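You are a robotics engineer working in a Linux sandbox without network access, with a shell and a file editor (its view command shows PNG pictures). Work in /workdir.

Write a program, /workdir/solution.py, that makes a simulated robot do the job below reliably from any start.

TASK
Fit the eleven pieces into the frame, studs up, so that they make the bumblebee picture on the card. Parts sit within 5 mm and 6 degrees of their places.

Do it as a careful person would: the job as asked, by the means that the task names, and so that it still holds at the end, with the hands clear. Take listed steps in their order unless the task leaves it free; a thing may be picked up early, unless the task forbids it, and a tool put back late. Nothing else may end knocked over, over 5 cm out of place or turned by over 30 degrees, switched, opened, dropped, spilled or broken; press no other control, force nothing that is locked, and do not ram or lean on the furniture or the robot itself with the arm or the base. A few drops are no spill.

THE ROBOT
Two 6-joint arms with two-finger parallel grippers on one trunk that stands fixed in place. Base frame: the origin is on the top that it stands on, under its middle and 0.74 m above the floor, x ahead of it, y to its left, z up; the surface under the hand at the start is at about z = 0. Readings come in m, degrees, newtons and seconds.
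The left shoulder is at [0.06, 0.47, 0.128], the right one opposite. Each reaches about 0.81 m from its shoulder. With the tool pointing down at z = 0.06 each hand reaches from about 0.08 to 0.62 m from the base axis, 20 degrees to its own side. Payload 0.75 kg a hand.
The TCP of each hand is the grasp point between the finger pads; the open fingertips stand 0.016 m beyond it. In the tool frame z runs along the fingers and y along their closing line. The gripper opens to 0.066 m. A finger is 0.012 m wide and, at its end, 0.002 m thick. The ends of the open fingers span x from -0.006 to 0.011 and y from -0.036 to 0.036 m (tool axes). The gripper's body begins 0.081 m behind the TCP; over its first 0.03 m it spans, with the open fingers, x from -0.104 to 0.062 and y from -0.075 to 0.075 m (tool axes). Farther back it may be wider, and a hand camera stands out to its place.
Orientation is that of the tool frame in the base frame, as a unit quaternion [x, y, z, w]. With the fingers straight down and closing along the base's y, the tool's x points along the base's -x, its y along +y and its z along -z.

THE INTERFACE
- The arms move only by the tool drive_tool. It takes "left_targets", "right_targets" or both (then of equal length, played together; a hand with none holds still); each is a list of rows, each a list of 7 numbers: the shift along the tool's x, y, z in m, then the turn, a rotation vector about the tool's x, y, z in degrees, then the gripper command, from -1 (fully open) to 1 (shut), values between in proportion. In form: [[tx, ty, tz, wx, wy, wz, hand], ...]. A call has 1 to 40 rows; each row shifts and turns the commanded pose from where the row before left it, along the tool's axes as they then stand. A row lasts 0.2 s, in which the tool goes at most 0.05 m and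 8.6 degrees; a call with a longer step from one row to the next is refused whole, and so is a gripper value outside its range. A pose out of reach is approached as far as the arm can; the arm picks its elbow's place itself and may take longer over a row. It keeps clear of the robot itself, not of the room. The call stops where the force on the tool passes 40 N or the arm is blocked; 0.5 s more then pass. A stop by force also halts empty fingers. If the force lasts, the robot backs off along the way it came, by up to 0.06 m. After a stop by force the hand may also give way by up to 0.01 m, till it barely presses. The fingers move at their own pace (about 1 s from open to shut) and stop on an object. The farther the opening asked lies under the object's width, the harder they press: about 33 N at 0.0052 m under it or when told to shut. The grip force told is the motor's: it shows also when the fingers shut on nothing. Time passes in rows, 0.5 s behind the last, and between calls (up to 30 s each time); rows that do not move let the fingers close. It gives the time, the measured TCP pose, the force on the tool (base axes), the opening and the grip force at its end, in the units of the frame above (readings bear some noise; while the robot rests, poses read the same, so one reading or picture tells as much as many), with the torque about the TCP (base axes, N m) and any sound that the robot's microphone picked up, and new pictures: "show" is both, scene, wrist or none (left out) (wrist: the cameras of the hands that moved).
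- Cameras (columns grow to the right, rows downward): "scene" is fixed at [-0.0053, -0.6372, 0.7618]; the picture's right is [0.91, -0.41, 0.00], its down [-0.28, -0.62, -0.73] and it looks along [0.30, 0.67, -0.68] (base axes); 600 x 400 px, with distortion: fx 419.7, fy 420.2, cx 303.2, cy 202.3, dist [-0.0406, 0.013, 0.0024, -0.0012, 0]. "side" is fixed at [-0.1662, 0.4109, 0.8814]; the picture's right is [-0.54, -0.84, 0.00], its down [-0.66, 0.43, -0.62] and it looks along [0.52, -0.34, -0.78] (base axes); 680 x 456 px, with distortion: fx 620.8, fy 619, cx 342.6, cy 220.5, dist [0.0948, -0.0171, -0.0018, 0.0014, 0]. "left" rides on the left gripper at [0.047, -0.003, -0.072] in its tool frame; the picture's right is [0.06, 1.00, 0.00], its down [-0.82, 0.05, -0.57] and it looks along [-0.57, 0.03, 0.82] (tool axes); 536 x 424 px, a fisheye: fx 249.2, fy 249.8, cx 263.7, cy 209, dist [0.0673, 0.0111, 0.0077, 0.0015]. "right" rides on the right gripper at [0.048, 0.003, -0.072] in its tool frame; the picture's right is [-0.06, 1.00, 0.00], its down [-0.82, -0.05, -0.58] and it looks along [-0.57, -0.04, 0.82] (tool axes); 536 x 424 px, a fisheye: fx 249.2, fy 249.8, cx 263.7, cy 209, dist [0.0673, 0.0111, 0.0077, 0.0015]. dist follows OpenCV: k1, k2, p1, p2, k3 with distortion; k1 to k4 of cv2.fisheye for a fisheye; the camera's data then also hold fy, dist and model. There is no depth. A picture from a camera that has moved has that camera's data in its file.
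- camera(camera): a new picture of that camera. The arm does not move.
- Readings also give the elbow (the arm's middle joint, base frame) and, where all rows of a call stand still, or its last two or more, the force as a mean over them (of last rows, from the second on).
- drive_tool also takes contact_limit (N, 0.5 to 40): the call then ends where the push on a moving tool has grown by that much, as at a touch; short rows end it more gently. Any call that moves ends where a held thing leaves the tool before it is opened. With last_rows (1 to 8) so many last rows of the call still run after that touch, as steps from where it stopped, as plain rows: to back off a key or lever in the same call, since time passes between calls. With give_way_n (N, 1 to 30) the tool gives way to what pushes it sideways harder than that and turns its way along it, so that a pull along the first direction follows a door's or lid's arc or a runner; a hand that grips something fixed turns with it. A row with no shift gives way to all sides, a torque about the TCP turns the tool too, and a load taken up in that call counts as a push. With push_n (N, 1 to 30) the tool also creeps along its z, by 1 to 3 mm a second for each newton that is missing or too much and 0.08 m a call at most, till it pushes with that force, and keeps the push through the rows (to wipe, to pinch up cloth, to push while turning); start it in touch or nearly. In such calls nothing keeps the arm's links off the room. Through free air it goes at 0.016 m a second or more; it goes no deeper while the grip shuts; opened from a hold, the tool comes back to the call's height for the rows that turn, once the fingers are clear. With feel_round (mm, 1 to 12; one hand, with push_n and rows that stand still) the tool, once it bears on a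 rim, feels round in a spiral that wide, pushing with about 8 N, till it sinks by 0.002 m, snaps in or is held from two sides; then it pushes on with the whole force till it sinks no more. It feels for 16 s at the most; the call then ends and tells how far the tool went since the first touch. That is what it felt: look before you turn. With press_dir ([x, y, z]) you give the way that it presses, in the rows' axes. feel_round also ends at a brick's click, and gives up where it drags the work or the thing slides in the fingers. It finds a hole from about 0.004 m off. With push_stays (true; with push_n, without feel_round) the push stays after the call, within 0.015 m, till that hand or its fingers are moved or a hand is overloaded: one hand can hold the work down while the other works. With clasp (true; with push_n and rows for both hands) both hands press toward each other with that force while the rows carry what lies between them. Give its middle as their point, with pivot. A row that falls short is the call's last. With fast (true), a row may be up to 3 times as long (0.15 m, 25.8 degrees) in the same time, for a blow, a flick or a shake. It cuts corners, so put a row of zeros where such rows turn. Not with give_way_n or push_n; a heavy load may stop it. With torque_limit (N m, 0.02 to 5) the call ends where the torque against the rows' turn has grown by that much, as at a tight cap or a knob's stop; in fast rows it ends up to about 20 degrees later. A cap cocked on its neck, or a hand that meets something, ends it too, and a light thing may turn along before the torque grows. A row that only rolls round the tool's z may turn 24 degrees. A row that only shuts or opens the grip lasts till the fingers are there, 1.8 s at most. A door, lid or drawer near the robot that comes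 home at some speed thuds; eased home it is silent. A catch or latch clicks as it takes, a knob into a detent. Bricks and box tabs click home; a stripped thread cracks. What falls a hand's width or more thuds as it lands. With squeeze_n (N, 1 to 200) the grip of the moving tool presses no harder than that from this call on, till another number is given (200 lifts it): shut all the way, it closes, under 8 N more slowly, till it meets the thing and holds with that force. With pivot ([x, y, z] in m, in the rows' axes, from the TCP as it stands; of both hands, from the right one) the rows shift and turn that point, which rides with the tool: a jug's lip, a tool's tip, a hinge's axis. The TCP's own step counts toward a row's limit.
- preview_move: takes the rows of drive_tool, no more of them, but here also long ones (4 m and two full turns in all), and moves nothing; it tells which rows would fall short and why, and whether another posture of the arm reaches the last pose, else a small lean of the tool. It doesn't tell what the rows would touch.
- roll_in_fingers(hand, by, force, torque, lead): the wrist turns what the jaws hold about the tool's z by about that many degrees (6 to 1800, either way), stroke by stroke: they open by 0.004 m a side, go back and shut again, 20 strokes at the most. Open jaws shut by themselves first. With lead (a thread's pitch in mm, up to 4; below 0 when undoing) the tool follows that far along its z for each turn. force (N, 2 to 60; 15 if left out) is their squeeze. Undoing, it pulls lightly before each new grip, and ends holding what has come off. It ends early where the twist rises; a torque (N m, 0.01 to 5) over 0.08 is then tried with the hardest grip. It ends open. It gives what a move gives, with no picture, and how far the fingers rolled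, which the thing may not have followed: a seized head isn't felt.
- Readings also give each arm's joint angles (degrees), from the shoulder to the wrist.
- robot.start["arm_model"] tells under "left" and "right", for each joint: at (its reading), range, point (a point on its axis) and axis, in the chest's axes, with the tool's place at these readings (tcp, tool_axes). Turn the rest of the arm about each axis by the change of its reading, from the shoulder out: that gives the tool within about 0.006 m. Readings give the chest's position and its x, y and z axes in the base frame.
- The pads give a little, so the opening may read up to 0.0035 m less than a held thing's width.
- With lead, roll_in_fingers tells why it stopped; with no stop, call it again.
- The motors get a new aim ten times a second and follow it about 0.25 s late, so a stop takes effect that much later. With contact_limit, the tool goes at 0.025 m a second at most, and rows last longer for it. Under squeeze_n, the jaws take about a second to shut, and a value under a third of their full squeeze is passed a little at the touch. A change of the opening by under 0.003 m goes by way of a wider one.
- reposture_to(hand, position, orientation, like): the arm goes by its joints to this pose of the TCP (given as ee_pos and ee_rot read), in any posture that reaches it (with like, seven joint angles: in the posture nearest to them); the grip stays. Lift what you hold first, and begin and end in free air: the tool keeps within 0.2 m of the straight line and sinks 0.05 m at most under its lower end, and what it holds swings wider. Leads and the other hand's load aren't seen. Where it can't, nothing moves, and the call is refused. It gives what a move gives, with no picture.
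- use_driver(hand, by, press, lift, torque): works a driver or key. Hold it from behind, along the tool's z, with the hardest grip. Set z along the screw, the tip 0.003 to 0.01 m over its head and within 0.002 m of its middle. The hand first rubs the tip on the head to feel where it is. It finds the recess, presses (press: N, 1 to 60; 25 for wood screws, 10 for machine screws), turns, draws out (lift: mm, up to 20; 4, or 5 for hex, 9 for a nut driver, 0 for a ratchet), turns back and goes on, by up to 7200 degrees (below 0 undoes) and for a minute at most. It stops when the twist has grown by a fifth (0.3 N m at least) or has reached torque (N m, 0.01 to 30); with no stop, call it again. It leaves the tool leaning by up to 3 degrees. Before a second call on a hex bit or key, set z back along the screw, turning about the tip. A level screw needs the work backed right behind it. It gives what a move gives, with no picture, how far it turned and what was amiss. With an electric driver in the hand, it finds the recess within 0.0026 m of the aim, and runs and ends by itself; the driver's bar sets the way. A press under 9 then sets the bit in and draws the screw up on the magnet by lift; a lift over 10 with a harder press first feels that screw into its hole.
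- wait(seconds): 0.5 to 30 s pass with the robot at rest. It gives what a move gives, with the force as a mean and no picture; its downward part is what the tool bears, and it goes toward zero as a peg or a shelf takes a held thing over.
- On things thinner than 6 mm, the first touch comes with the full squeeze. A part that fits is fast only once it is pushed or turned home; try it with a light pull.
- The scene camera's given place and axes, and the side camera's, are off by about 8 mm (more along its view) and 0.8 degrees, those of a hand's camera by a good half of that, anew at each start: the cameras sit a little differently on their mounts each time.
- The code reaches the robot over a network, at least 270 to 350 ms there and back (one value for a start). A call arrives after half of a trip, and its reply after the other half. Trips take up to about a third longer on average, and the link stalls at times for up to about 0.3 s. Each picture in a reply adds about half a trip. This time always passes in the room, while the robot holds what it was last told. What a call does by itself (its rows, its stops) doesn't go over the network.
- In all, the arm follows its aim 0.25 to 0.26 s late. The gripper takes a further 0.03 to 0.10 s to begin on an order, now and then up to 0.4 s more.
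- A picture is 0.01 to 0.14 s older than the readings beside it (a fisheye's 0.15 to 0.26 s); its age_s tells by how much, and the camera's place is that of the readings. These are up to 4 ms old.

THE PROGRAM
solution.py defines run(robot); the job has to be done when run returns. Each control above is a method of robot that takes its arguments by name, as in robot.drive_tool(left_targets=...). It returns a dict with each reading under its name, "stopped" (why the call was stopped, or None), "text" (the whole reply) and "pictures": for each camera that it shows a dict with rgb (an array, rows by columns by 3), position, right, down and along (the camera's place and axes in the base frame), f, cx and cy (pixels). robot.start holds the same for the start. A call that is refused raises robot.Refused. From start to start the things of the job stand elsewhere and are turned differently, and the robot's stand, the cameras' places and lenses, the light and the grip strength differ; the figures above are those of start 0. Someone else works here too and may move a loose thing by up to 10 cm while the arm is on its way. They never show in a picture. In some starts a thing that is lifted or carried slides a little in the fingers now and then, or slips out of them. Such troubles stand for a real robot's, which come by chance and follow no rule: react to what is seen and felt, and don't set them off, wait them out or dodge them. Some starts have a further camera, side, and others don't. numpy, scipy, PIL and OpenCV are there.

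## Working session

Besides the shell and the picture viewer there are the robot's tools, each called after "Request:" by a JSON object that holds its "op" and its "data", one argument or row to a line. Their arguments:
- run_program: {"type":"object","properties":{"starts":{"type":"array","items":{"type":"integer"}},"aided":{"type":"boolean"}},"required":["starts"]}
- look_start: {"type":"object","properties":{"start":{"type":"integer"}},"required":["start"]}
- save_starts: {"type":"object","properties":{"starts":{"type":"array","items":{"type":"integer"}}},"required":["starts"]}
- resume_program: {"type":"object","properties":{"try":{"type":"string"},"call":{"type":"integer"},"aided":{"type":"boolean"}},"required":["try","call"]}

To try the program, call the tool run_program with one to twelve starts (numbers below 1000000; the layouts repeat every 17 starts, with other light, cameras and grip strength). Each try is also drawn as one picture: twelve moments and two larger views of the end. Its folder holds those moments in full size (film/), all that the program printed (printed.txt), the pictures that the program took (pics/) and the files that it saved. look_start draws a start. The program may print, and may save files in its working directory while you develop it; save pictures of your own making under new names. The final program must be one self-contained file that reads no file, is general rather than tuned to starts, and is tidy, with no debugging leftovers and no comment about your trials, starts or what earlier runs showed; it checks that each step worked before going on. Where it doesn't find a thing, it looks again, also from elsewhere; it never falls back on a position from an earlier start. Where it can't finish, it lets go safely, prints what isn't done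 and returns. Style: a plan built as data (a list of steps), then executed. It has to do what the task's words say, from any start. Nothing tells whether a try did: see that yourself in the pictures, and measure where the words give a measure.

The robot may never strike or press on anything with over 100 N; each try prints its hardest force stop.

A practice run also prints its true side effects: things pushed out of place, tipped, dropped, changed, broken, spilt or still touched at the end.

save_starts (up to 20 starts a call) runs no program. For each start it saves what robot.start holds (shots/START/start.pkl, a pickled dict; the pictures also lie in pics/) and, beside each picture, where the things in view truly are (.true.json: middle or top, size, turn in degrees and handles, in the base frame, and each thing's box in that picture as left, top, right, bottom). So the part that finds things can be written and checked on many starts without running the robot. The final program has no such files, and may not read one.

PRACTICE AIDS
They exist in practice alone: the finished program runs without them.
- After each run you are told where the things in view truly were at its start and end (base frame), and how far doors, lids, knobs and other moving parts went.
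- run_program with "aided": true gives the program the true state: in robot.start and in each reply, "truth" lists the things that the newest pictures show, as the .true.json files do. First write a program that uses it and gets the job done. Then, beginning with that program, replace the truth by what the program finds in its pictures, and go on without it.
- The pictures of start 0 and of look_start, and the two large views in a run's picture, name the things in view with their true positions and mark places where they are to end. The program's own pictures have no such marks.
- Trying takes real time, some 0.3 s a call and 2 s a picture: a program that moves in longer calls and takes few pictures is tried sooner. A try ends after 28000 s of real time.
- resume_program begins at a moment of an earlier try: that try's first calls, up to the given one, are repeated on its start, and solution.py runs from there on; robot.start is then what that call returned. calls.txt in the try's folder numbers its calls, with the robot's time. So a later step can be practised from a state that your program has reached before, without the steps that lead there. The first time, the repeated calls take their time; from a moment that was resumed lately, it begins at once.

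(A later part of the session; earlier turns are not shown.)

```bash
cd /workdir && ls && wc -l src/*.py && cat wrap.py
```

```text
__pycache__
bias.py
build.py
cam0.py
colours.pkl
design.py
dev.py
digest.py
ed.py
ex.py
ex2.py
final.py
find0.pkl
find1.pkl
fing0.py
fing1.py
fingdata.pkl
k0.pkl
k1.pkl
keep.pkl
kin0.py
mont.py
o0.txt
o1.txt
old
p.out
pics
plain.py
replay.py
runs
shots
solution.py
src
start0
t1.pkl
t1.py
t10.py
t11.py
t12.py
t13.py
t14.py
t15.py
t16.py
t17.py
t18.py
t19.py
t2.py
t20.py
t21.py
t22.py
t23.py
t24.py
t25.py
t26.py
t27.py
t28.py
t29.py
t3.py
t30.py
t4.py
t5.py
t6.py
t7.py
t8.py
t9.py
tab.py
tracer.py
tumbled.pkl
view
wrap.py
x0.pkl
x1.pkl
  136 src/10_base.py
  197 src/20_shapes.py
  315 src/30_vision.py
  119 src/40_search.py
  221 src/50_arm.py
  239 src/60_scene.py
  266 src/70_plan.py
  337 src/80_job.py
 1830 total
import sys; sys.path.insert(0,'/workdir')
import tracer, numpy as np
def faults(start):
    r=np.random.default_rng(start); F={}
    a,b,c,d,e=map(str,r.permutation(list('NPOBMTGLSCH'))[:5])
    F[a]=('tumble',round(r.uniform(.6,1),2),int(r.uniform(50,85)),int(r.choice([0,90,-90])),int(r.uniform(80,110)))
    F[b]=('route',round(r.uniform(.5,.98),2))
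    if start%2: F[c]=('at',*r.uniform(-25,25,2).round().tolist(),60,round(r.uniform(-8,8)))
    else: F[c]=('at',*r.uniform(-7,7,2).round().tolist(),22,round(r.uniform(-3,3)))
    if start%3==0: F[d]=('shove',round(r.uniform(-70,20)),round(r.uniform(-70,70)))
    return F
def run(robot):
    tracer.main(robot,faults=faults)
```

```bash
cd /workdir && cat src/10_base.py src/20_shapes.py src/30_vision.py
```

```text
"""Fits the eleven pieces of the bumblebee mosaic into their frame.

The hand cameras do all the measuring: solid models of the pieces and the frame are fitted to the edges in
each picture, which also tells where the hand truly is. Each piece is pinched at its top, sunk beside its
neighbours, slid up to them and let go. Whatever is then not seen in its place is taken up again or nudged.
"""
import copy
import itertools
from typing import NamedTuple

import cv2
import numpy as np
from scipy.optimize import least_squares
from scipy.spatial.transform import Rotation

# Lengths are in millimetres and angles in radians, unless a name says otherwise.
DEG = np.pi / 180

# ---------------------------------------------------------------- the puzzle

STUDS = """
bbbbbbbbbbbbbbbbbbbyyyyb
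bbbbbbwwwbbbwwwbbbyyyyyy
bbbbbwwwwwbwwwwwbbyyyyyy
bkbbbwwwwwbwwwwwbbbyyyyb
bbkbbbwwwwbwwwwbbbbbbbbb
bbbkbbbwwwbwwwbbbbbbbbbb
bbbkkkyykkyykkyybbbbbbbb
bbkkkkyykkyykkyykbbbbbbb
bkkwkkyykkyykkyykkbbbbbb
bkkkkkyykkyykkyykkkkbbbb
bkrrkkyykkyykkyykkbbrrrb
bbkkkkyykkyykkyykbbrryrr
bbbbbkyykkyykkyybbbrryrr
bbbbbbbkbbkbbkbbbbbbrrrb
bwbbbbkbbkbbkbbbbbbbbgbb
wywbbbbbbbbbbbbbgbbgbgbg
gwggbgggbggbgggbgggggggg
gggggggggggggggggggggggg
""".split()
TILING = """
HHCSSLLL
HCCSSGGL
HCCGGGPL
TTTTOOPP
MMBOONPN
MBBBBNNN
""".split()
NAMES = {"H": "hooked", "C": "chunky", "S": "square", "L": "large corner", "G": "long stepped",
         "P": "pronged", "T": "straight", "O": "short stepped", "M": "small corner",
         "B": "branched", "N": "notched"}

PITCH, CELL = 8.0, 24.0
INSET = 0.5                     # a piece's sides stand this far inside its cells
BODY, STUD, STUD_RADIUS = 16.0, 1.7, 2.4
INNER = np.array([97.1, 73.1])  # half sizes of the frame
OUTER = np.array([112.35, 88.35])
WALL_FOOT, FLOOR, RIM = 6.5, 9.0, 15.5     # heights in the frame as a camera sees them; pieces rest at FLOOR
PLATE = np.array([[-35.2, -86.6], [35.2, -74.3]])
BOARD = np.array([395.0, 160.0])
BOARD_TOP, BOARD_RIM = 9.0, 6.0
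CARD_PITCH, CARD_WIDTH, CARD_LENGTH, CARD_MARGIN, CARD_SLOPE = 13.73, 420.0, 302.0, 31.4, 60.3 * DEG

GROUND, BLUE, GREEN, RED, YELLOW, WHITE, BLACK, WOOD, GOLD, LINING, GREY, TABLE, PRINT, BESIDE = range(14)
STUD_COLOURS = np.array([[" bgrywk".index(c) for c in row] for row in STUDS[::-1]]).T


# ---------------------------------------------------------------- poses (single ones or stacks)

X, Y, Z = np.eye(3)


def pose(shift=(0, 0, 0), turn=(0, 0, 0)):
    shift, turn = np.broadcast_arrays(np.array(shift, float), np.array(turn, float))
    matrix = np.zeros(shift.shape[:-1] + (4, 4))
    matrix[..., :3, :3] = Rotation.from_rotvec(turn.reshape(-1, 3).copy()).as_matrix().reshape(shift.shape + (3,))
    matrix[..., :3, 3], matrix[..., 3, 3] = shift, 1
    return matrix


def about(axis, angle):
    return pose(turn=np.multiply.outer(angle, axis))


def flat(x, y, z, yaw):
    return pose((x, y, z), (0, 0, yaw))


def raised(matrix, height):
    return pose((0, 0, height)) @ matrix


def inverse(matrix):
    return np.linalg.inv(matrix)


def apply(matrix, points):
    shift = matrix[..., :3, 3]
    return np.asarray(points) @ np.swapaxes(matrix[..., :3, :3], -1, -2) + (shift[:, None] if shift.ndim > 1 else shift)


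def twist(matrix):
    return np.concatenate([matrix[..., :3, 3], Rotation.from_matrix(matrix[..., :3, :3]).as_rotvec()], -1)


def between(start, end):
    """The shift and turn from one pose to another, in the first one's axes."""
    return twist(inverse(start) @ end)


def turned(start, end):
    return norm(between(start, end)[..., 3:])


def apart(first, second):
    """The level distance between two poses."""
    return norm((first - second)[..., :2, 3])


def heading(matrix):
    return np.arctan2(matrix[..., 1, 0], matrix[..., 0, 0])


def slant(matrix):
    """How far a pose's z leans from straight up."""
    return np.arccos(np.clip(matrix[..., 2, 2], -1, 1))


def wrap(angle):
    return (angle + np.pi) % (2 * np.pi) - np.pi


def norm(vectors):
    return np.linalg.norm(vectors, axis=-1)


# ---------------------------------------------------------------- solid models

def line_samples(start, end, spacing):
    start, end = np.array(start, float), np.array(end, float)
    length = norm(end - start)
    count = max(1, int(round(length / spacing)))
    share = (np.arange(count)[:, None] + 0.5) / count
    return np.c_[start + share * (end - start), np.tile((end - start) / length, (count, 1))]


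def ring_samples(low, high, z, spacing):
    corners = [(low[0], low[1], z), (high[0], low[1], z), (high[0], high[1], z), (low[0], high[1], z)]
    return np.vstack([line_samples(corners[k - 1], corners[k], spacing) for k in range(4)])


def marks(spots, z, material, weight=1.0):
    return np.stack(np.broadcast_arrays(spots[:, 0], spots[:, 1], z, material, weight), -1)


class Shape:
    """Painted boxes, samples (point, direction) of the edges that may show,
    and marks (point, material, weight) by which it is searched for."""

    patches = ()    # the middles of squares of four bright studs of one colour

    def ready(self, boxes, edges, marks):
        self.boxes, self.edges, self.marks = np.array(boxes, float), np.vstack(edges), np.vstack(marks)
        low, high = self.boxes[:, 0].min(0), self.boxes[:, 1].max(0)
        self.middle, self.radius = (low + high) / 2, norm(high - low) / 2 + STUD

    def cast(self, origin, rays):
        """Depth and material where rays in the shape's own axes first meet it."""
        rays = np.where(np.abs(rays) < 1e-9, 1e-9, rays)
        depth = np.full(len(rays), np.inf)
        for low, high in self.boxes:
            a, b = ((low - origin) / rays).T, ((high - origin) / rays).T
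            near, far = np.minimum(a, b).max(0), np.maximum(a, b).min(0)
            depth = np.where((near < far) & (near > 0), np.minimum(depth, near), depth)
        depth = self.relief(origin, rays, depth)
        material = np.full(len(rays), GROUND)
        hit = np.isfinite(depth)
        material[hit] = self.paint(origin + rays[hit] * depth[hit, None])
        return depth, material

    def relief(self, origin, rays, depth):
        return depth

    def gap(self, points):
        """How far points lie outside the shape along its axes; below 0 inside it."""
        points = points[..., None, :]
        return np.maximum(self.boxes[:, 0] - points, points - self.boxes[:, 1]).max(-1).min(-1)


class PieceShape(Shape):
    """Origin under the middle of the bounding box, x to the picture's right, y to its top."""

    def __init__(self, letter):
        cells = np.array([[c == letter for c in row] for row in TILING[::-1]]).T
        low, high = np.argwhere(cells).min(0), np.argwhere(cells).max(0) + 1
        self.cells = cells[low[0]:high[0], low[1]:high[1]]
        self.half = (high - low) * CELL / 2
        self.home = np.r_[(low + high - cells.shape) * CELL / 2, FLOOR]
        colours = STUD_COLOURS * np.kron(cells, np.ones((3, 3), int))
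        self.colours = np.pad(colours[3 * low[0]:3 * high[0], 3 * low[1]:3 * high[1]], 1)
        self.studs = (np.argwhere(self.colours) - 0.5) * PITCH - self.half
        around = cv2.dilate((self.colours > 0).astype(np.uint8), np.ones((3, 3))) > (self.colours > 0)
        self.ready(list(self.rectangles()), list(self.seams()), [
            marks(self.studs, BODY, self.colours[self.colours > 0]),
            marks((np.argwhere(around) - 0.5) * PITCH - self.half, BODY, BESIDE, 0.6)])
        self.underside = self.edges[(self.edges[:, 2] == 0) & (self.gap(self.edges[:, :3] + Z) > -0.1), :3]
        self.corners = np.array([corner for box in self.boxes for corner in itertools.product(*box.T)])
        self.skin, self.normals = np.hsplit(np.array(list(self.facets())), 2)
        blocks = np.lib.stride_tricks.sliding_window_view(self.colours, (2, 2))
        plain = (np.ptp(blocks, axis=(2, 3)) == 0) & ~np.isin(blocks[..., 0, 0], (GROUND, BLACK))
        self.patches = np.argwhere(plain) * PITCH - self.half

    def rectangles(self):
        spans = [itertools.combinations(range(n + 1), 2) for n in self.cells.shape]
        full = [(a, c, b, d) for (a, b), (c, d) in itertools.product(*spans) if self.cells[a:b, c:d].all()]
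        for box in full:
            if not any(other != box and other[0] <= box[0] and other[1] <= box[1]
                       and other[2] >= box[2] and other[3] >= box[3] for other in full):
                yield [np.r_[np.array(box[:2]) * CELL - self.half + INSET, 0],
                       np.r_[np.array(box[2:]) * CELL - self.half - INSET, BODY]]

    def seams(self):
        solid = self.colours > 0
        for i, j in np.ndindex(solid.shape[0] - 1, solid.shape[1] - 1):
            corner = np.array([i, j]) * PITCH - self.half
            for across, along in ((np.array([1, 0]), np.array([0, 1])), (np.array([0, 1]), np.array([1, 0]))):
                a, b = self.colours[tuple([i, j] + along)], self.colours[i + 1, j + 1]
                if a != b:
                    start = corner + across * INSET * (int(b > 0) - int(a > 0))
                    for z in (BODY, 0):
                        yield line_samples([*start, z], [*(start + along * PITCH), z], PITCH / 3)
            block = solid[i:i + 2, j:j + 2].astype(int)
            if not block.all() and (block.sum() % 2 or len(np.unique(self.colours[i:i + 2, j:j + 2])) > 2):
                spot = corner + INSET * np.sign([np.diff(block.sum(1))[0], np.diff(block.sum(0))[0]])
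                yield line_samples([*spot, 1], [*spot, BODY - 1], 3.5)

    def facets(self):
        """The middles and normals of squares, one stud wide, that cover the piece all round."""
        for stud in self.studs:
            yield from ([*stud, BODY, *Z], [*stud, 0, *-Z])
            for normal, z in itertools.product((X, -X, Y, -Y), (BODY / 4, BODY * 3 / 4)):
                if not self.paint(np.r_[stud, z] + normal[None] * PITCH):
                    yield [*(np.r_[stud, z] + normal * (PITCH / 2 - INSET)), *normal]

    def sides(self):
        """For every outer side of a cell: the middle of its upper edge and the direction into the piece."""
        filled = np.pad(self.cells, 1)
        for cell, inward in itertools.product(np.argwhere(filled), np.array([(1, 0), (-1, 0), (0, 1), (0, -1)])):
            if not filled[tuple(cell - inward)]:
                yield np.r_[(cell - 0.5) * CELL - self.half - inward * (CELL / 2 - INSET), BODY], np.r_[inward, 0]

    def foot(self, places):
        """The height of the lowest corner."""
        return apply(places, self.corners)[..., 2].min(-1)

    def paint(self, points):
        index = np.floor((points[:, :2] + self.half) / PITCH).astype(int) + 1
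        index = np.clip(index, 0, np.array(self.colours.shape) - 1)
        return self.colours[index[:, 0], index[:, 1]]

    def relief(self, origin, rays, depth):
        reach = (BODY + STUD - origin[2]) / rays[:, 2]
        spots = origin + rays * reach[:, None]
        on_stud = norm((spots[:, :2] + self.half) % PITCH - PITCH / 2) < STUD_RADIUS
        return np.where(on_stud & (reach > 0) & (reach < depth) & (self.paint(spots) > 0), reach, depth)


class FrameShape(Shape):
    """Origin under the frame's middle, the name plate toward -y."""

    def __init__(self):
        (a, b), (c, d) = INNER, OUTER
        boxes = [[(-c, -d, 0), (c, -b, RIM)], [(-c, b, 0), (c, d, RIM)], [(-c, -d, 0), (-a, d, RIM)],
                 [(a, -d, 0), (c, d, RIM)], [(-a, -b, 0), (a, b, WALL_FOOT)]]
        rings = ((-INNER, INNER, RIM), (-INNER, INNER, WALL_FOOT), (-OUTER, OUTER, RIM))
        bands = ((INNER - 12, LINING, 0.5), (INNER + 8, WOOD, 1), (OUTER + 14, GROUND, 0.5))
        plate = ring_samples(PLATE[0] + 4, PLATE[1] - 4, 0, 16)
        self.ready(boxes, [ring_samples(*ring, 4.0) for ring in rings],
                   [marks(plate, RIM, GOLD), marks(-plate, RIM, WOOD),
                    *(marks(ring_samples(-half, half, 0, 20), RIM, *rest) for half, *rest in bands)])

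    def paint(self, points):
        return np.where((np.abs(points[:, :2]) < INNER - 1e-3).all(1), LINING, WOOD)


class BoardShape:
    """The grey board under the frame. It is searched for but not fitted."""

    def __init__(self):
        inner = BOARD - BOARD_RIM
        self.marks = np.vstack([marks(ring_samples(-inner - gap, inner + gap, 0, 50), BOARD_TOP, material)
                                for gap, material in ((-20, GREY), (-6, GREY), (6, TABLE), (20, TABLE))])


class CardShape:
    """Origin at the middle of the front foot, x to the picture's right. It is searched for but not fitted."""

    def __init__(self):
        index = np.argwhere(STUD_COLOURS)
        index = index[index[:, 1] % 2 == 0]
        face = np.c_[(index + 0.5 - [12, 0]) * CARD_PITCH + [0, CARD_MARGIN], np.zeros(len(index))]
        points = apply(about(X, CARD_SLOPE), face)
        self.marks = marks(points, points[:, 2], STUD_COLOURS[tuple(index.T)])
        self.middle, self.radius = points.mean(0), CARD_WIDTH

    def cast(self, origin, rays):
        turn = about(X, CARD_SLOPE)[:3, :3]
        origin, rays = origin @ turn, rays @ turn
        depth = origin[2] / np.maximum(-rays[:, 2], 1e-9)
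        x, y, _ = (origin + rays * depth[:, None]).T
        hit = (np.abs(x) < CARD_WIDTH / 2) & (y > 0) & (y < CARD_LENGTH)
        return np.where(hit, depth, np.inf), hit * PRINT

    def gap(self, points):
        x, y, z = np.moveaxis(points, -1, 0)
        ridge = CARD_LENGTH * np.cos(CARD_SLOPE)
        front = z * np.cos(CARD_SLOPE) - y * np.sin(CARD_SLOPE)
        return np.maximum.reduce([np.abs(x) - CARD_WIDTH / 2, front, z - CARD_LENGTH * np.sin(CARD_SLOPE), y - ridge - 50])


def finger_outline(opening, corners, spacing):
    """For each finger, samples along corners that count y outward from its pad."""
    for side in (-1, 1):
        points = ((np.array(corners) + [0, opening / 2, 0]) * [1, side, 1])[::side]
        yield np.vstack([line_samples(a, b, spacing) for a, b in zip(points, points[1:])])


# How a finger shows to its own hand's camera, from the middle of its tip: the sharp part, and all that it hides.
FINGER_EDGE = [(9.7, 15.9, -27.9), (5.1, 1.3, 0), (5, 0, 0), (-5.05, 0, 0), (-13.3, 2.2, -23)]
FINGER_COVER = [(-40, 200, -97), (60, 200, -60), (19, 70, -55), (16, 34, -52), (12.5, 23.5, -42), *FINGER_EDGE,
                (-33, 5.5, -80), (-40, 5.5, -97)]


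# ---------------------------------------------------------------- pictures

# Colour classes in (log brightness, log red/green, log blue/green): means, spreads and the three correlations.
COLOUR_CLASSES = [
    ((5.16, 0.02, -0.06), (0.23, 0.028, 0.037), (-0.2, 0.2, -0.2)),
    ((5.27, 0.11, -0.22), (0.16, 0.030, 0.038), (-0.2, 0.2, -0.3)),
    ((4.78, -0.46, 0.28), (0.26, 0.090, 0.049), (0.0, -0.1, -0.6)),
    ((4.50, -0.57, -0.49), (0.28, 0.126, 0.093), (0.2, 0.4, 0.7)),
    ((4.51, 0.89, -0.08), (0.25, 0.164, 0.077), (-0.4, 0.3, -0.3)),
    ((4.80, 0.25, -1.37), (0.28, 0.062, 0.395), (-0.7, 0.7, -0.6)),
    ((4.02, -0.01, -0.05), (0.28, 0.072, 0.095), (0.0, 0.1, -0.7)),
< truncated lines 345-394 >
...cv2.GaussianBlur(self.rgb, (0, 0), 0.7))
        sample, tint = features[self.clear > 0][::50], np.zeros(3, np.float32)
        for _ in range(3):
            pale = class_shares(sample - tint)[:, :2]
            usual = np.float32([mean for mean, *_ in COLOUR_CLASSES[:2]])
            tint = (pale.sum(1) @ sample - pale.sum(0) @ usual) / (pale.sum() + 20)
        self.shares = class_shares(features - tint) * self.clear[..., None] @ LOOKS

    def lens(self, angle):
        return angle * np.polyval([*self.data["dist"][::-1], 1], angle * angle)

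    def project(self, points):
        radius = np.hypot(points[..., 0], points[..., 1]) + 1e-9
        scale = self.lens(np.minimum(np.arctan2(radius, points[..., 2]), 1.5)) / radius
        return points[..., :2] * scale[..., None] * [self.data["f"], self.data["fy"]] + [self.data["cx"], self.data["cy"]]

    def rays(self):
        angles, radius = np.linspace(0, 1.5, 300), norm(self.offsets) + 1e-9
        angle = np.interp(radius, self.lens(angles), angles)
        return np.dstack([self.offsets * (np.sin(angle) / radius)[..., None], np.cos(angle)]).reshape(-1, 3)

    def without(self, bodies):
        """A copy in which all that these bodies account for passes as ground. It also tells for each pixel how
        far away they are, and what is gained if a piece of some colour lies there."""
        places = [inverse(self.eye) @ body.world() for body in bodies]
        depth, _, material = (a.reshape(*self.clear.shape, 1) for a in cast(bodies, places, self.rays()))
        suits = np.take_along_axis(self.shares, material, 2)
        explained = suits * (material != GROUND)
        rest = copy.copy(self)
        rest.shares = self.shares * (1 - explained / 2)
        rest.shares[..., :1] = np.maximum(self.shares[..., :1], explained)
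        rest.depth, rest.gains = depth[..., 0], (self.shares * (2 - suits) - 1) * self.clear[..., None]
        return rest

    def hide(self, outline):
        """Takes what lies behind an outline, given in the camera's axes, out of plain view."""
        polygon = np.rint(self.project(outline)).astype(np.int32)
        cv2.fillPoly(self.clear, [polygon], 0)
        cv2.polylines(self.clear, [polygon], True, 0, 4)

    def index(self, pixels):
        return np.clip(np.rint(pixels), 0, np.array(self.clear.shape[::-1]) - 1).astype(int)

    def sees(self, pixels):
        index = self.index(pixels)
        return self.clear[index[..., 1], index[..., 0]] > 0

    def agreement(self, marks, place):
        """How well the colours suit marks at a pose: 1 if all are in view and right, -1 if all are wrong."""
        pixels = self.project(apply(inverse(self.eye) @ place, marks[:, :3]))
        below = self.project(apply(inverse(self.eye) @ place, marks[:, :3] - BODY * Z))
        material, beside = marks[:, 3].astype(int), marks[:, 3] == BESIDE
        suits = lookup(self.shares, pixels)[np.arange(len(marks)), np.where(beside, GROUND, material)]
        suits = np.maximum(suits, beside * lookup(self.shares, below)[:, GROUND])
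        return np.average((2 * suits - 1) * self.sees(pixels), weights=marks[:, 4])

    def edge_geometry(self, points, tangents):
        """Pixels of edge points, the edges' normals, and how a point's shift moves it along the normal."""
        pixels = self.project(points)
        slopes = np.stack([self.project(points + 0.01 * axis) - pixels for axis in np.eye(3)], -1) / 0.01
        run = np.einsum("nij,nj->ni", slopes, tangents)
        normals = np.c_[-run[:, 1], run[:, 0]] / (norm(run)[:, None] + 1e-9)
        gradients = np.einsum("ni,nij->nj", normals, slopes)
        return pixels, normals, gradients, norm(run) / (norm(gradients) + 1e-9)

    def step_offsets(self, pixels, normals, shaded=0):
        """Where the colour steps along each normal, in pixels, and how sure that is. Brightness counts little,
        and not at all on a side marked as shaded (-1 before the edge, 1 after it)."""
        steps = np.linspace(-3.5, 3.5, 15)
        line = pixels[:, None] + normals[:, None] * steps[:, None]
        aside = np.c_[normals[:, 1], -normals[:, 0]][:, None]
        colours = sum(lookup(self.rgb, line + aside * k) for k in (-1, 0, 1)) / 3
        before, after = colours[:, :3].mean(1), colours[:, -3:].mean(1)
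        middle, jump = (before + after) / 2, after - before
        shaded = np.reshape(shaded, (-1, 1))
        shade = np.where(shaded, middle + shaded * jump / 2, 0.12 * middle)
        axis = jump - shade * ((shade * jump).sum(1) / (25 + (shade * shade).sum(1)))[:, None]
        contrast = np.maximum((axis * jump).sum(1), 1e-6)
        share = np.einsum("nsc,nc->ns", colours - middle[:, None], axis) / contrast[:, None]
        rising = (share[:, :-1] < 0) & (share[:, 1:] >= 0)
        k, rows = rising.argmax(1), np.arange(len(pixels))
        rise = np.maximum(share[rows, k + 1] - share[rows, k], 1e-6)
        offsets = steps[k] - 0.5 * share[rows, k] / rise
        sure = (rising.sum(1) == 1) & (np.abs(offsets) < 2.2) & (contrast > np.where(shaded[:, 0], 60, 150)) & (rise > 0.08)
        return offsets, np.where(sure, 1 / np.sqrt(0.3 ** 2 + 100 / contrast), 0)

    def class_offsets(self, pixels, normals, first, second, reach):
        """Where one colour class gives way to the other along each normal, within reach."""
        steps = np.arange(-reach - 4, reach + 5)
        shares = lookup(self.shares, pixels[:, None] + normals[:, None] * steps[:, None])
        rows = np.arange(len(pixels))
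        a, b = (np.cumsum(shares[rows, :, c], 1) for c in (first, second))
        score = np.minimum(a[:, 3:-5] - a[:, :-8], b[:, 8:] - b[:, 5:-3]) / 3
        score += 0.1 * ((a - b)[:, 3:-5] + (a - b)[:, 4:-4] - (a - b)[:, :-8] - (a - b)[:, 8:]) / 7
        best = (score - 0.3 * np.abs(steps[4:-4]) / reach).argmax(1)
        sure = (score[rows, best] > 0.4) & ~ALIKE[first, second]
        return steps[4:-4][best].astype(float), np.where(sure, 1 / (1 + 0.1 * reach), 0)


# ---------------------------------------------------------------- fitting models to a picture

def doubt(shift, height, tilt_deg, yaw_deg):
    return np.array([shift, shift, height, tilt_deg * DEG, tilt_deg * DEG, yaw_deg * DEG])


class Body:
    """A shape (or a camera) with a pose in its parent's axes, and how far that pose is in doubt, if at all."""

    def __init__(self, shape, place=None, doubt=None, parent=None, name=""):
        self.shape, self.place, self.doubt, self.parent, self.name = shape, place, doubt, parent, name
        self.covariance = None

    def chain(self):
        return [self] + (self.parent.chain() if self.parent else [])

    def world(self):
        return self.parent.world() @ self.place if self.parent else self.place

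    def attach(self, parent, doubt):
        self.place = inverse(parent.world()) @ self.world() if parent else self.world()
        self.parent, self.doubt = parent, doubt

    def stiffness(self, change):
        """How hard a pose holds against a change. A thing that was moved lets go of its old pose."""
        if self.doubt.ndim == 2:
            return np.linalg.inv(self.doubt)
        return np.diag(1 / (self.doubt ** 2 + change ** 2 / 6))


def cast(bodies, places, rays):
    """Depth, body number and material that rays from the camera meet first."""
    depth, owner, material = np.full(len(rays), np.inf), np.full(len(rays), -1), np.full(len(rays), GROUND)
    for number, (body, place) in enumerate(zip(bodies, places)):
        middle = apply(place, body.shape.middle)
        near = np.flatnonzero(middle @ middle - (rays @ middle) ** 2 < body.shape.radius ** 2)
        if len(near):
            reach, paint = body.shape.cast(inverse(place)[:3, 3], rays[near] @ place[:3, :3])
            first = reach < depth[near]
            depth[near[first]], owner[near[first]], material[near[first]] = reach[first], number, paint[first]
    return depth, owner, material


def wrong_face(picture, camera, bodies, body):
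    """Whether the picture plainly shows a smooth face where a piece should have studs, or the reverse."""
    if not len(body.shape.patches):
        return False
    places = [inverse(camera.world()) @ other.world() for other in bodies]
    place = places[bodies.index(body)]
    studded = inverse(place)[2, 3] > BODY
    window = np.mgrid[-4:4.1, -4:4.1].reshape(2, -1).T
    points = apply(place, np.insert(body.shape.patches[:, None] + window, 2, studded * (BODY + STUD / 2), 2))
    pixels, distance = picture.project(points), norm(points.mean(1))
    rays = points.mean(1) / distance[:, None]
    plain = picture.sees(pixels).all(1) & (np.abs(rays @ place[:3, 2]) > 0.55) & (distance < 250)
    plain &= cast(bodies, places, rays)[0] > distance - 4
    shades = np.log(lookup(picture.rgb, pixels).mean(-1) + 12)[plain]
    spreads = (shades - shades @ window @ np.linalg.pinv(window)).std(1)
    return len(spreads) > 1 and (np.median(spreads) < SMOOTH if studded else np.median(spreads) > 2 * SMOOTH)


def find_edges(picture, camera, bodies, reach):
    """Pairs each cleanly visible edge sample with its place in the picture."""
    view = inverse(camera.world())
    places = [view @ body.world() for body in bodies]
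    local = np.vstack([body.shape.edges for body in bodies])
    owner = np.concatenate([np.full(len(body.shape.edges), k) for k, body in enumerate(bodies)])
    points = np.vstack([apply(p, b.shape.edges[:, :3]) for p, b in zip(places, bodies)])
    tangents = np.vstack([b.shape.edges[:, 3:] @ p[:3, :3].T for p, b in zip(places, bodies)])
    pixels, normals, gradients, broadside = picture.edge_geometry(points, tangents)
    keep = np.flatnonzero(picture.sees(pixels + 4 * normals) & picture.sees(pixels - 4 * normals) & (broadside > 0.3))
    sideways = gradients[keep] / norm(gradients[keep])[:, None] ** 2
    rays = points[keep, None] + sideways[:, None] * np.array([-3, -1.5, -0.3, 0.3, 1.5, 3])[:, None]
    depth, seen, material = (a.reshape(-1, 6) for a in cast(bodies, places, (rays / norm(rays)[..., None]).reshape(-1, 3)))
    own = ((seen[:, 2:4] == owner[keep, None]) & (np.abs(depth[:, 2:4] - norm(points[keep])[:, None]) < 2)).any(1)
    clean = own & (material[:, :3] == material[:, 2:3]).all(1) & (material[:, 3:] == material[:, 3:4]).all(1)
    clean &= material[:, 2] != material[:, 3]
    keep, material = keep[clean], material[clean]
    if not len(keep):
        return None
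    if reach:
        offsets, weights = picture.class_offsets(pixels[keep], normals[keep], material[:, 2], material[:, 3], reach)
    else:
        by_rim = np.isin(material[:, 2:4], (GROUND, LINING)) & (material[:, 3:1:-1] == WOOD)
        offsets, weights = picture.step_offsets(pixels[keep], normals[keep], by_rim @ [-1, 1])
    return {"owner": owner[keep], "local": local[keep, :3], "normals": normals[keep], "weights": weights,
            "pixels": pixels[keep] + normals[keep] * offsets[:, None], "gradients": gradients[keep],
            "faint": ALIKE[material[:, 2], material[:, 3]]}


def fit(picture, camera, bodies, beliefs, reaches, starts=()):
    """Moves the bodies that have a believed pose, as far as its doubt lets them, till the models lie on the
    picture's edges. Gives for each model how many of its edge samples should show and how many were met."""
    free = list(beliefs)
    for body, place in starts:
        body.place = place
    counts = np.zeros((len(bodies), 2), int)
    for reach in reaches:
        edges = find_edges(picture, camera, bodies, reach)
        if edges is None:
            break
        signs = np.array([[(f in b.chain()) - (f in camera.chain()) for f in free] for b in bodies])[edges["owner"]]
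        for softness in (3, 1.5, 1):
            eye = camera.world()
            places = np.array([body.world() for body in bodies])[edges["owner"]]
            points = np.einsum("nij,nj->ni", places[:, :3, :3], edges["local"]) + places[:, :3, 3]
            misses = ((edges["pixels"] - picture.project(apply(inverse(eye), points))) * edges["normals"]).sum(1)
            gradients = edges["gradients"] @ eye[:3, :3].T
            columns = []
            for k, body in enumerate(free):
                place = body.world()
                lever = np.cross(points - place[:3, 3], gradients)
                columns.append(np.c_[gradients @ place[:3, :3], lever @ place[:3, :3]] * signs[:, k:k + 1])
            slopes = np.hstack(columns)
            scale = softness * (0.5 + 0.25 * reach)
            weights = 0.3 * edges["weights"] ** 2 / (1 + (misses / scale) ** 2) ** 2
            normal, pull = slopes.T @ (slopes * weights[:, None]), slopes.T @ (weights * misses)
            for k, body in enumerate(free):
                part, back = slice(6 * k, 6 * k + 6), between(body.place, beliefs[body])
                normal[part, part] += body.stiffness(back)
                pull[part] += body.stiffness(back) @ back
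            for body, step in zip(free, np.linalg.solve(normal, pull).reshape(-1, 6)):
                body.place = body.place @ pose(step[:3], step[3:])
        met = (edges["weights"] > 0) & (np.abs(misses) < 1.0)
        counts = np.stack([np.bincount(edges["owner"], w, len(bodies)) for w in (1 - (edges["faint"] & ~met) / 2, met)], 1)
        covariance = np.linalg.inv(normal)
        for k, body in enumerate(free):
            body.covariance = covariance[6 * k:6 * k + 6, 6 * k:6 * k + 6]
    return counts


def fit_mount(pictures, mount):
    """Where a hand's camera truly sits, from the outline of the fingers in pictures with various backgrounds,
    and what share of that outline was met."""
    blend = copy.copy(pictures[0])
    blend.rgb = np.mean([picture.rgb for picture in pictures], 0)
    samples = np.vstack(list(finger_outline(blend.opening, FINGER_EDGE, 1.5)))
    given, brightness = mount, np.log(blend.rgb.max(2) + 10)
    for stage in range(6):
        points, tangents = apply(inverse(mount), samples[:, :3]), samples[:, 3:] @ mount[:3, :3]
        pixels, normals, gradients, _ = blend.edge_geometry(points, tangents)
        if stage == 0:
            shifts = np.mgrid[-16:17, -16:17, -36:37:3].reshape(3, -1).T
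            tried = blend.project(points - shifts[:, None])
            contrast = lookup(brightness, tried + 3 * normals) - lookup(brightness, tried - 3 * normals)
            mount = mount @ pose(shifts[np.minimum(contrast, 0.7).sum((1, 2)).argmax()])
            continue
        offsets, weights = blend.step_offsets(pixels, normals)
        weights = weights / np.hypot(1, offsets * stage / 3)
        trust = 1 / np.array([3, 3, 7, 0.4 * DEG, 0.4 * DEG, 0.4 * DEG])
        slopes = np.vstack([-np.c_[gradients, np.cross(points, gradients)] * weights[:, None], np.diag(trust)])
        step = np.linalg.lstsq(slopes, np.r_[offsets * weights, between(mount, given) * trust], rcond=None)[0]
        mount = mount @ pose(step[:3], step[3:])
    return mount, np.mean((weights > 0) & (np.abs(offsets) < 0.7))
```

```bash
cd /workdir && sed -n 1,75p src/30_vision.py; cat src/40_search.py
```

```text
# ---------------------------------------------------------------- pictures

# Colour classes in (log brightness, log red/green, log blue/green): means, spreads and the three correlations.
COLOUR_CLASSES = [
    ((5.16, 0.02, -0.06), (0.23, 0.028, 0.037), (-0.2, 0.2, -0.2)),
    ((5.27, 0.11, -0.22), (0.16, 0.030, 0.038), (-0.2, 0.2, -0.3)),
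    ((4.78, -0.46, 0.28), (0.26, 0.090, 0.049), (0.0, -0.1, -0.6)),
    ((4.50, -0.57, -0.49), (0.28, 0.126, 0.093), (0.2, 0.4, 0.7)),
    ((4.51, 0.89, -0.08), (0.25, 0.164, 0.077), (-0.4, 0.3, -0.3)),
    ((4.80, 0.25, -1.37), (0.28, 0.062, 0.395), (-0.7, 0.7, -0.6)),
    ((4.02, -0.01, -0.05), (0.28, 0.072, 0.095), (0.0, 0.1, -0.7)),
    ((4.60, 0.26, -0.30), (0.26, 0.053, 0.071), (-0.1, 0.2, -0.7)),
]
WOOD_REDNESS = 0.17      # shadows on the lining stay below this
SMOOTH = 0.013           # on a face without studs the brightness keeps this close to an even slope
# The materials that each colour class may be.
MEANINGS = [(GROUND, WHITE, LINING, GREY), (GROUND, LINING, TABLE, GOLD), (BLUE,), (GREEN,), (RED,), (YELLOW, GOLD),
            (BLACK, LINING), (WOOD,)]
LOOKS = np.array([[material in (*meaning, PRINT) for material in range(BESIDE)] for meaning in MEANINGS], np.float32)
ALIKE = LOOKS.T @ LOOKS > 0


def colour_features(rgb):
    logs = np.log(rgb + 12.0)
    return np.stack([logs.mean(-1), logs[..., 0] - logs[..., 1], logs[..., 2] - logs[..., 1]], -1)


def class_shares(features):
    scores = []
    for mean, spread, (a, b, c) in COLOUR_CLASSES:
        whitener = np.linalg.cholesky(np.linalg.inv(np.outer(spread, spread) * [[1, a, b], [a, 1, c], [b, c, 1]]))
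        white = (features - np.float32(mean)) @ whitener.astype(np.float32)
        scores.append((1 + (white * white).sum(-1) / 8) ** -5.5 * float(np.linalg.det(whitener)))
    scores[-1] *= features[..., 1] > WOOD_REDNESS
    scores = np.stack(scores, -1)
    return scores / scores.sum(-1, keepdims=True)


def lookup(image, pixels):
    """Interpolated image values at an array of (column, row) places."""
    places = pixels.reshape(-1, pixels.shape[-2], 2).astype(np.float32)
    layers = image.reshape(*image.shape[:2], -1)
    parts = [cv2.remap(layers[..., k:k + 4], places, None, cv2.INTER_LINEAR, borderMode=cv2.BORDER_REPLICATE)
             for k in range(0, layers.shape[2], 4)]
    return np.concatenate([p.reshape(*pixels.shape[:-1], -1) for p in parts], -1)


class Picture:
    """A picture of a hand camera, with the arm's joint readings and the fingers' opening at that time."""

    def __init__(self, data, read, opening):
        self.data, self.read, self.opening = data, read, opening
        self.rgb = data["rgb"].astype(np.float32)
        rows, columns = np.indices(self.rgb.shape[:2])
        self.offsets = np.dstack([(columns - data["cx"]) / data["f"], (rows - data["cy"]) / data["fy"]])
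        self.clear = np.pad(norm(self.offsets)[3:-3, 3:-3] < 1.1, 3).astype(np.uint8)
        self.eye = self.shares = self.depth = self.gains = None

    def classify(self):
        """Tells for each pixel in plain view how well it suits every material."""
        features = colour_features(cv2.GaussianBlur(self.rgb, (0, 0), 0.7))
        sample, tint = features[self.clear > 0][::50], np.zeros(3, np.float32)
        for _ in range(3):
            pale = class_shares(sample - tint)[:, :2]
            usual = np.float32([mean for mean, *_ in COLOUR_CLASSES[:2]])
            tint = (pale.sum(1) @ sample - pale.sum(0) @ usual) / (pale.sum() + 20)
        self.shares = class_shares(features - tint) * self.clear[..., None] @ LOOKS

    def lens(self, angle):
        return angle * np.polyval([*self.data["dist"][::-1], 1], angle * angle)

    def project(self, points):
        radius = np.hypot(points[..., 0], points[..., 1]) + 1e-9
        scale = self.lens(np.minimum(np.arctan2(radius, points[..., 2]), 1.5)) / radius
        return points[..., :2] * scale[..., None] * [self.data["f"], self.data["fy"]] + [self.data["cx"], self.data["cy"]]
# ---------------------------------------------------------------- searching a picture

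GRID = 3.0
STRAYING = 250.0        # how far a piece may get from where it fell
AREA = np.stack(np.mgrid[-180:870:GRID, -690:690:GRID], -1)


def spots_within(low, high, stride):
    cells = AREA[::stride, ::stride]
    return cells[(cells >= low).all(-1) & (cells <= high).all(-1)]


class Overhead:
    """Pictures laid out on level planes, where shapes are tried at every spot and turn."""

    def __init__(self, pictures):
        self.pictures, self.pixels = pictures, {}

    def layer(self, z, material):
        """1 where the plane shows this material, -1 where it shows another, 0 where it is out of view."""
        if material == BESIDE:
            return np.maximum(self.layer(z, GROUND), self.layer(z - BODY, GROUND))
        if z not in self.pixels:
            self.pixels[z] = [picture.project(apply(inverse(picture.eye), np.insert(AREA, 2, z, -1))).astype(np.float32)
                              for picture in self.pictures]
        suits, seen = np.moveaxis(sum(lookup(np.dstack([picture.shares[..., material], picture.clear]), pixels)
                                      for picture, pixels in zip(self.pictures, self.pixels[z])), -1, 0)
        return (2 * suits - seen) / np.maximum(seen, 1)

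    def colourful_spots(self, z):
        colour = sum(np.maximum(self.layer(z, material), 0) for material in (BLUE, GREEN, RED, YELLOW))
        return AREA[cv2.blur(colour, (17, 17)) > 0.12]

    def search(self, shape, spots, yaws, foot, count=1):
        """The best distinct poses with their scores, which reach 1 for a perfect match."""
        stride = np.array([AREA.shape[1], 1])
        index = np.rint((spots - AREA[0, 0]) / GRID).astype(int) @ stride
        offsets = np.rint(apply(about(Z, yaws), shape.marks[:, :3])[..., :2] / GRID).astype(int) @ stride
        layers = {(z, material): self.layer(foot + z, int(material)).ravel()
                  for z, material in np.unique(shape.marks[:, 2:4], axis=0)}
        scores = np.zeros((len(yaws), len(spots)), np.float32)
        for (_, _, z, material, weight), offset in zip(shape.marks, offsets.T):
            scores += np.float32(weight) * layers[z, material].take(index + offset[:, None], mode="clip")
        found = []
        for _ in range(count if len(spots) else 0):
            turn, spot = np.unravel_index(scores.argmax(), scores.shape)
            found.append((scores[turn, spot] / shape.marks[:, 4].sum(), flat(*spots[spot], foot, yaws[turn])))
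            scores[np.ix_(np.abs(wrap(yaws - yaws[turn])) < 25 * DEG, norm(spots - spots[spot]) < 14)] = -np.inf
        return found


class Tumbling:
    """Tries a piece in every attitude on the colours that are left in a picture without its known bodies."""

    def __init__(self, picture, shape, scenery):
        self.picture, self.shape, self.colours = picture, shape, shape.paint(shape.skin)
        self.random = np.random.default_rng(0)
        sky = pose((300, 0, 1e5))
        rays = np.insert(AREA, 2, 0, -1).reshape(-1, 3) - sky[:3, 3]
        depth = cast(scenery, [inverse(sky) @ body.world() for body in scenery], rays / norm(rays)[:, None])[0]
        heights = np.maximum(norm(rays) - depth, 0).reshape(AREA.shape[:2])
        self.lowest = cv2.erode(heights, np.ones((3, 3)))
        self.highest = cv2.dilate(np.maximum(heights, BOARD_TOP), np.ones((3, 3)))

    def resting(self, places):
        """1 for poses that rest on the table or the scenery, less for those that float or sink in."""
        points = apply(places, self.shape.skin + self.shape.normals)
        cells = np.clip(np.rint((points[..., :2] - AREA[0, 0]) / GRID), 0, np.array(AREA.shape[:2]) - 1).astype(int)
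        sunk, afloat = ((points[..., 2] - heights[cells[..., 0], cells[..., 1]]).min(1) for heights in (self.lowest, self.highest))
        return 1 / (1 + (np.minimum(sunk + 3, 0) / 6) ** 2 + (np.maximum(afloat - 2, 0) / 6) ** 2)

    def gain(self, places):
        """How much more of the picture each pose explains than it contradicts."""
        picture, local = self.picture, (inverse(self.picture.eye) @ places).astype(np.float32)
        points = apply(local, self.shape.skin.astype(np.float32))
        distance = norm(points)
        facing = -(points * (self.shape.normals.astype(np.float32) @ np.swapaxes(local[:, :3, :3], 1, 2))).sum(-1)
        columns, rows = np.moveaxis(picture.index(picture.project(points)), -1, 0)
        areas = np.maximum(facing, 0) / distance ** 3 * (distance < picture.depth[rows, columns] + PITCH)
        gains = (areas * picture.gains[rows, columns, self.colours]).sum(1)
        return np.minimum(gains, gains * self.resting(places))

    def guesses(self, near, count):
        """Random poses that put a facet on a pixel of its colour, not far from where the piece was."""
        picture, eye = self.picture, self.picture.eye
        rays = picture.rays() @ eye[:3, :3].T
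        reach = (eye[2, 3] - 25) / np.maximum(-rays[:, 2], 0.2)
        close = norm((eye[:3, 3] + rays * reach[:, None] - near)[:, :2]) < STRAYING
        colour = picture.gains[..., :WHITE].argmax(-1).ravel()
        left = cv2.erode(picture.gains[..., BLUE:WHITE].max(-1), np.ones((4, 4))).ravel() > 0.3
        pixels = np.flatnonzero(left & close & (rays[:, 2] < -0.2) & np.isin(colour, self.colours))
        if len(pixels) < 20:
            return None
        pixels = self.random.choice(pixels, count)
        facets = (self.random.random((count, len(self.colours))) * (colour[pixels, None] == self.colours)).argmax(1)
        turns = pose(turn=Rotation.random(count, self.random).as_rotvec())
        spots = np.einsum("nij,nj->ni", turns[:, :3, :3], self.shape.skin[facets])
        heights = spots[:, 2] - self.shape.foot(turns) + self.random.uniform(2, 28, count)
        return pose(eye[:3, 3] + rays[pixels] * ((heights - eye[2, 3]) / rays[pixels, 2])[:, None] - spots) @ turns

    def search(self, near):
        """The best distinct poses, bred from random ones."""
        places, middle = self.guesses(near, 8000), pose(self.shape.middle)
        if places is None:
            return []
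        for count, step in ((150, 6), (120, 4.5), (90, 3.3), (70, 2.4), (50, 1.8), (40, 1.3), (30, 1), (20, 0.7)):
            places = self.distinct(places, count, step)
            changes = self.random.normal(size=(len(places), 30, 6)) * step * np.repeat([1, 2.5 * DEG], 3)
            changes[:, 0] = 0
            broods = places[:, None] @ middle @ pose(changes[..., :3], changes[..., 3:]) @ inverse(middle)
            places = broods[np.arange(len(broods)), self.gain(broods.reshape(-1, 4, 4)).reshape(-1, 30).argmax(1)]
        return list(self.distinct(places, 8, 7))

    def distinct(self, places, count, step):
        places, kept = places[np.argsort(-self.gain(places))], []
        while len(places) and len(kept) < count:
            kept.append(places[0])
            places = places[norm(apply(places - places[0], self.shape.corners)).max(1) > 8 + step]
        return np.array(kept)
```

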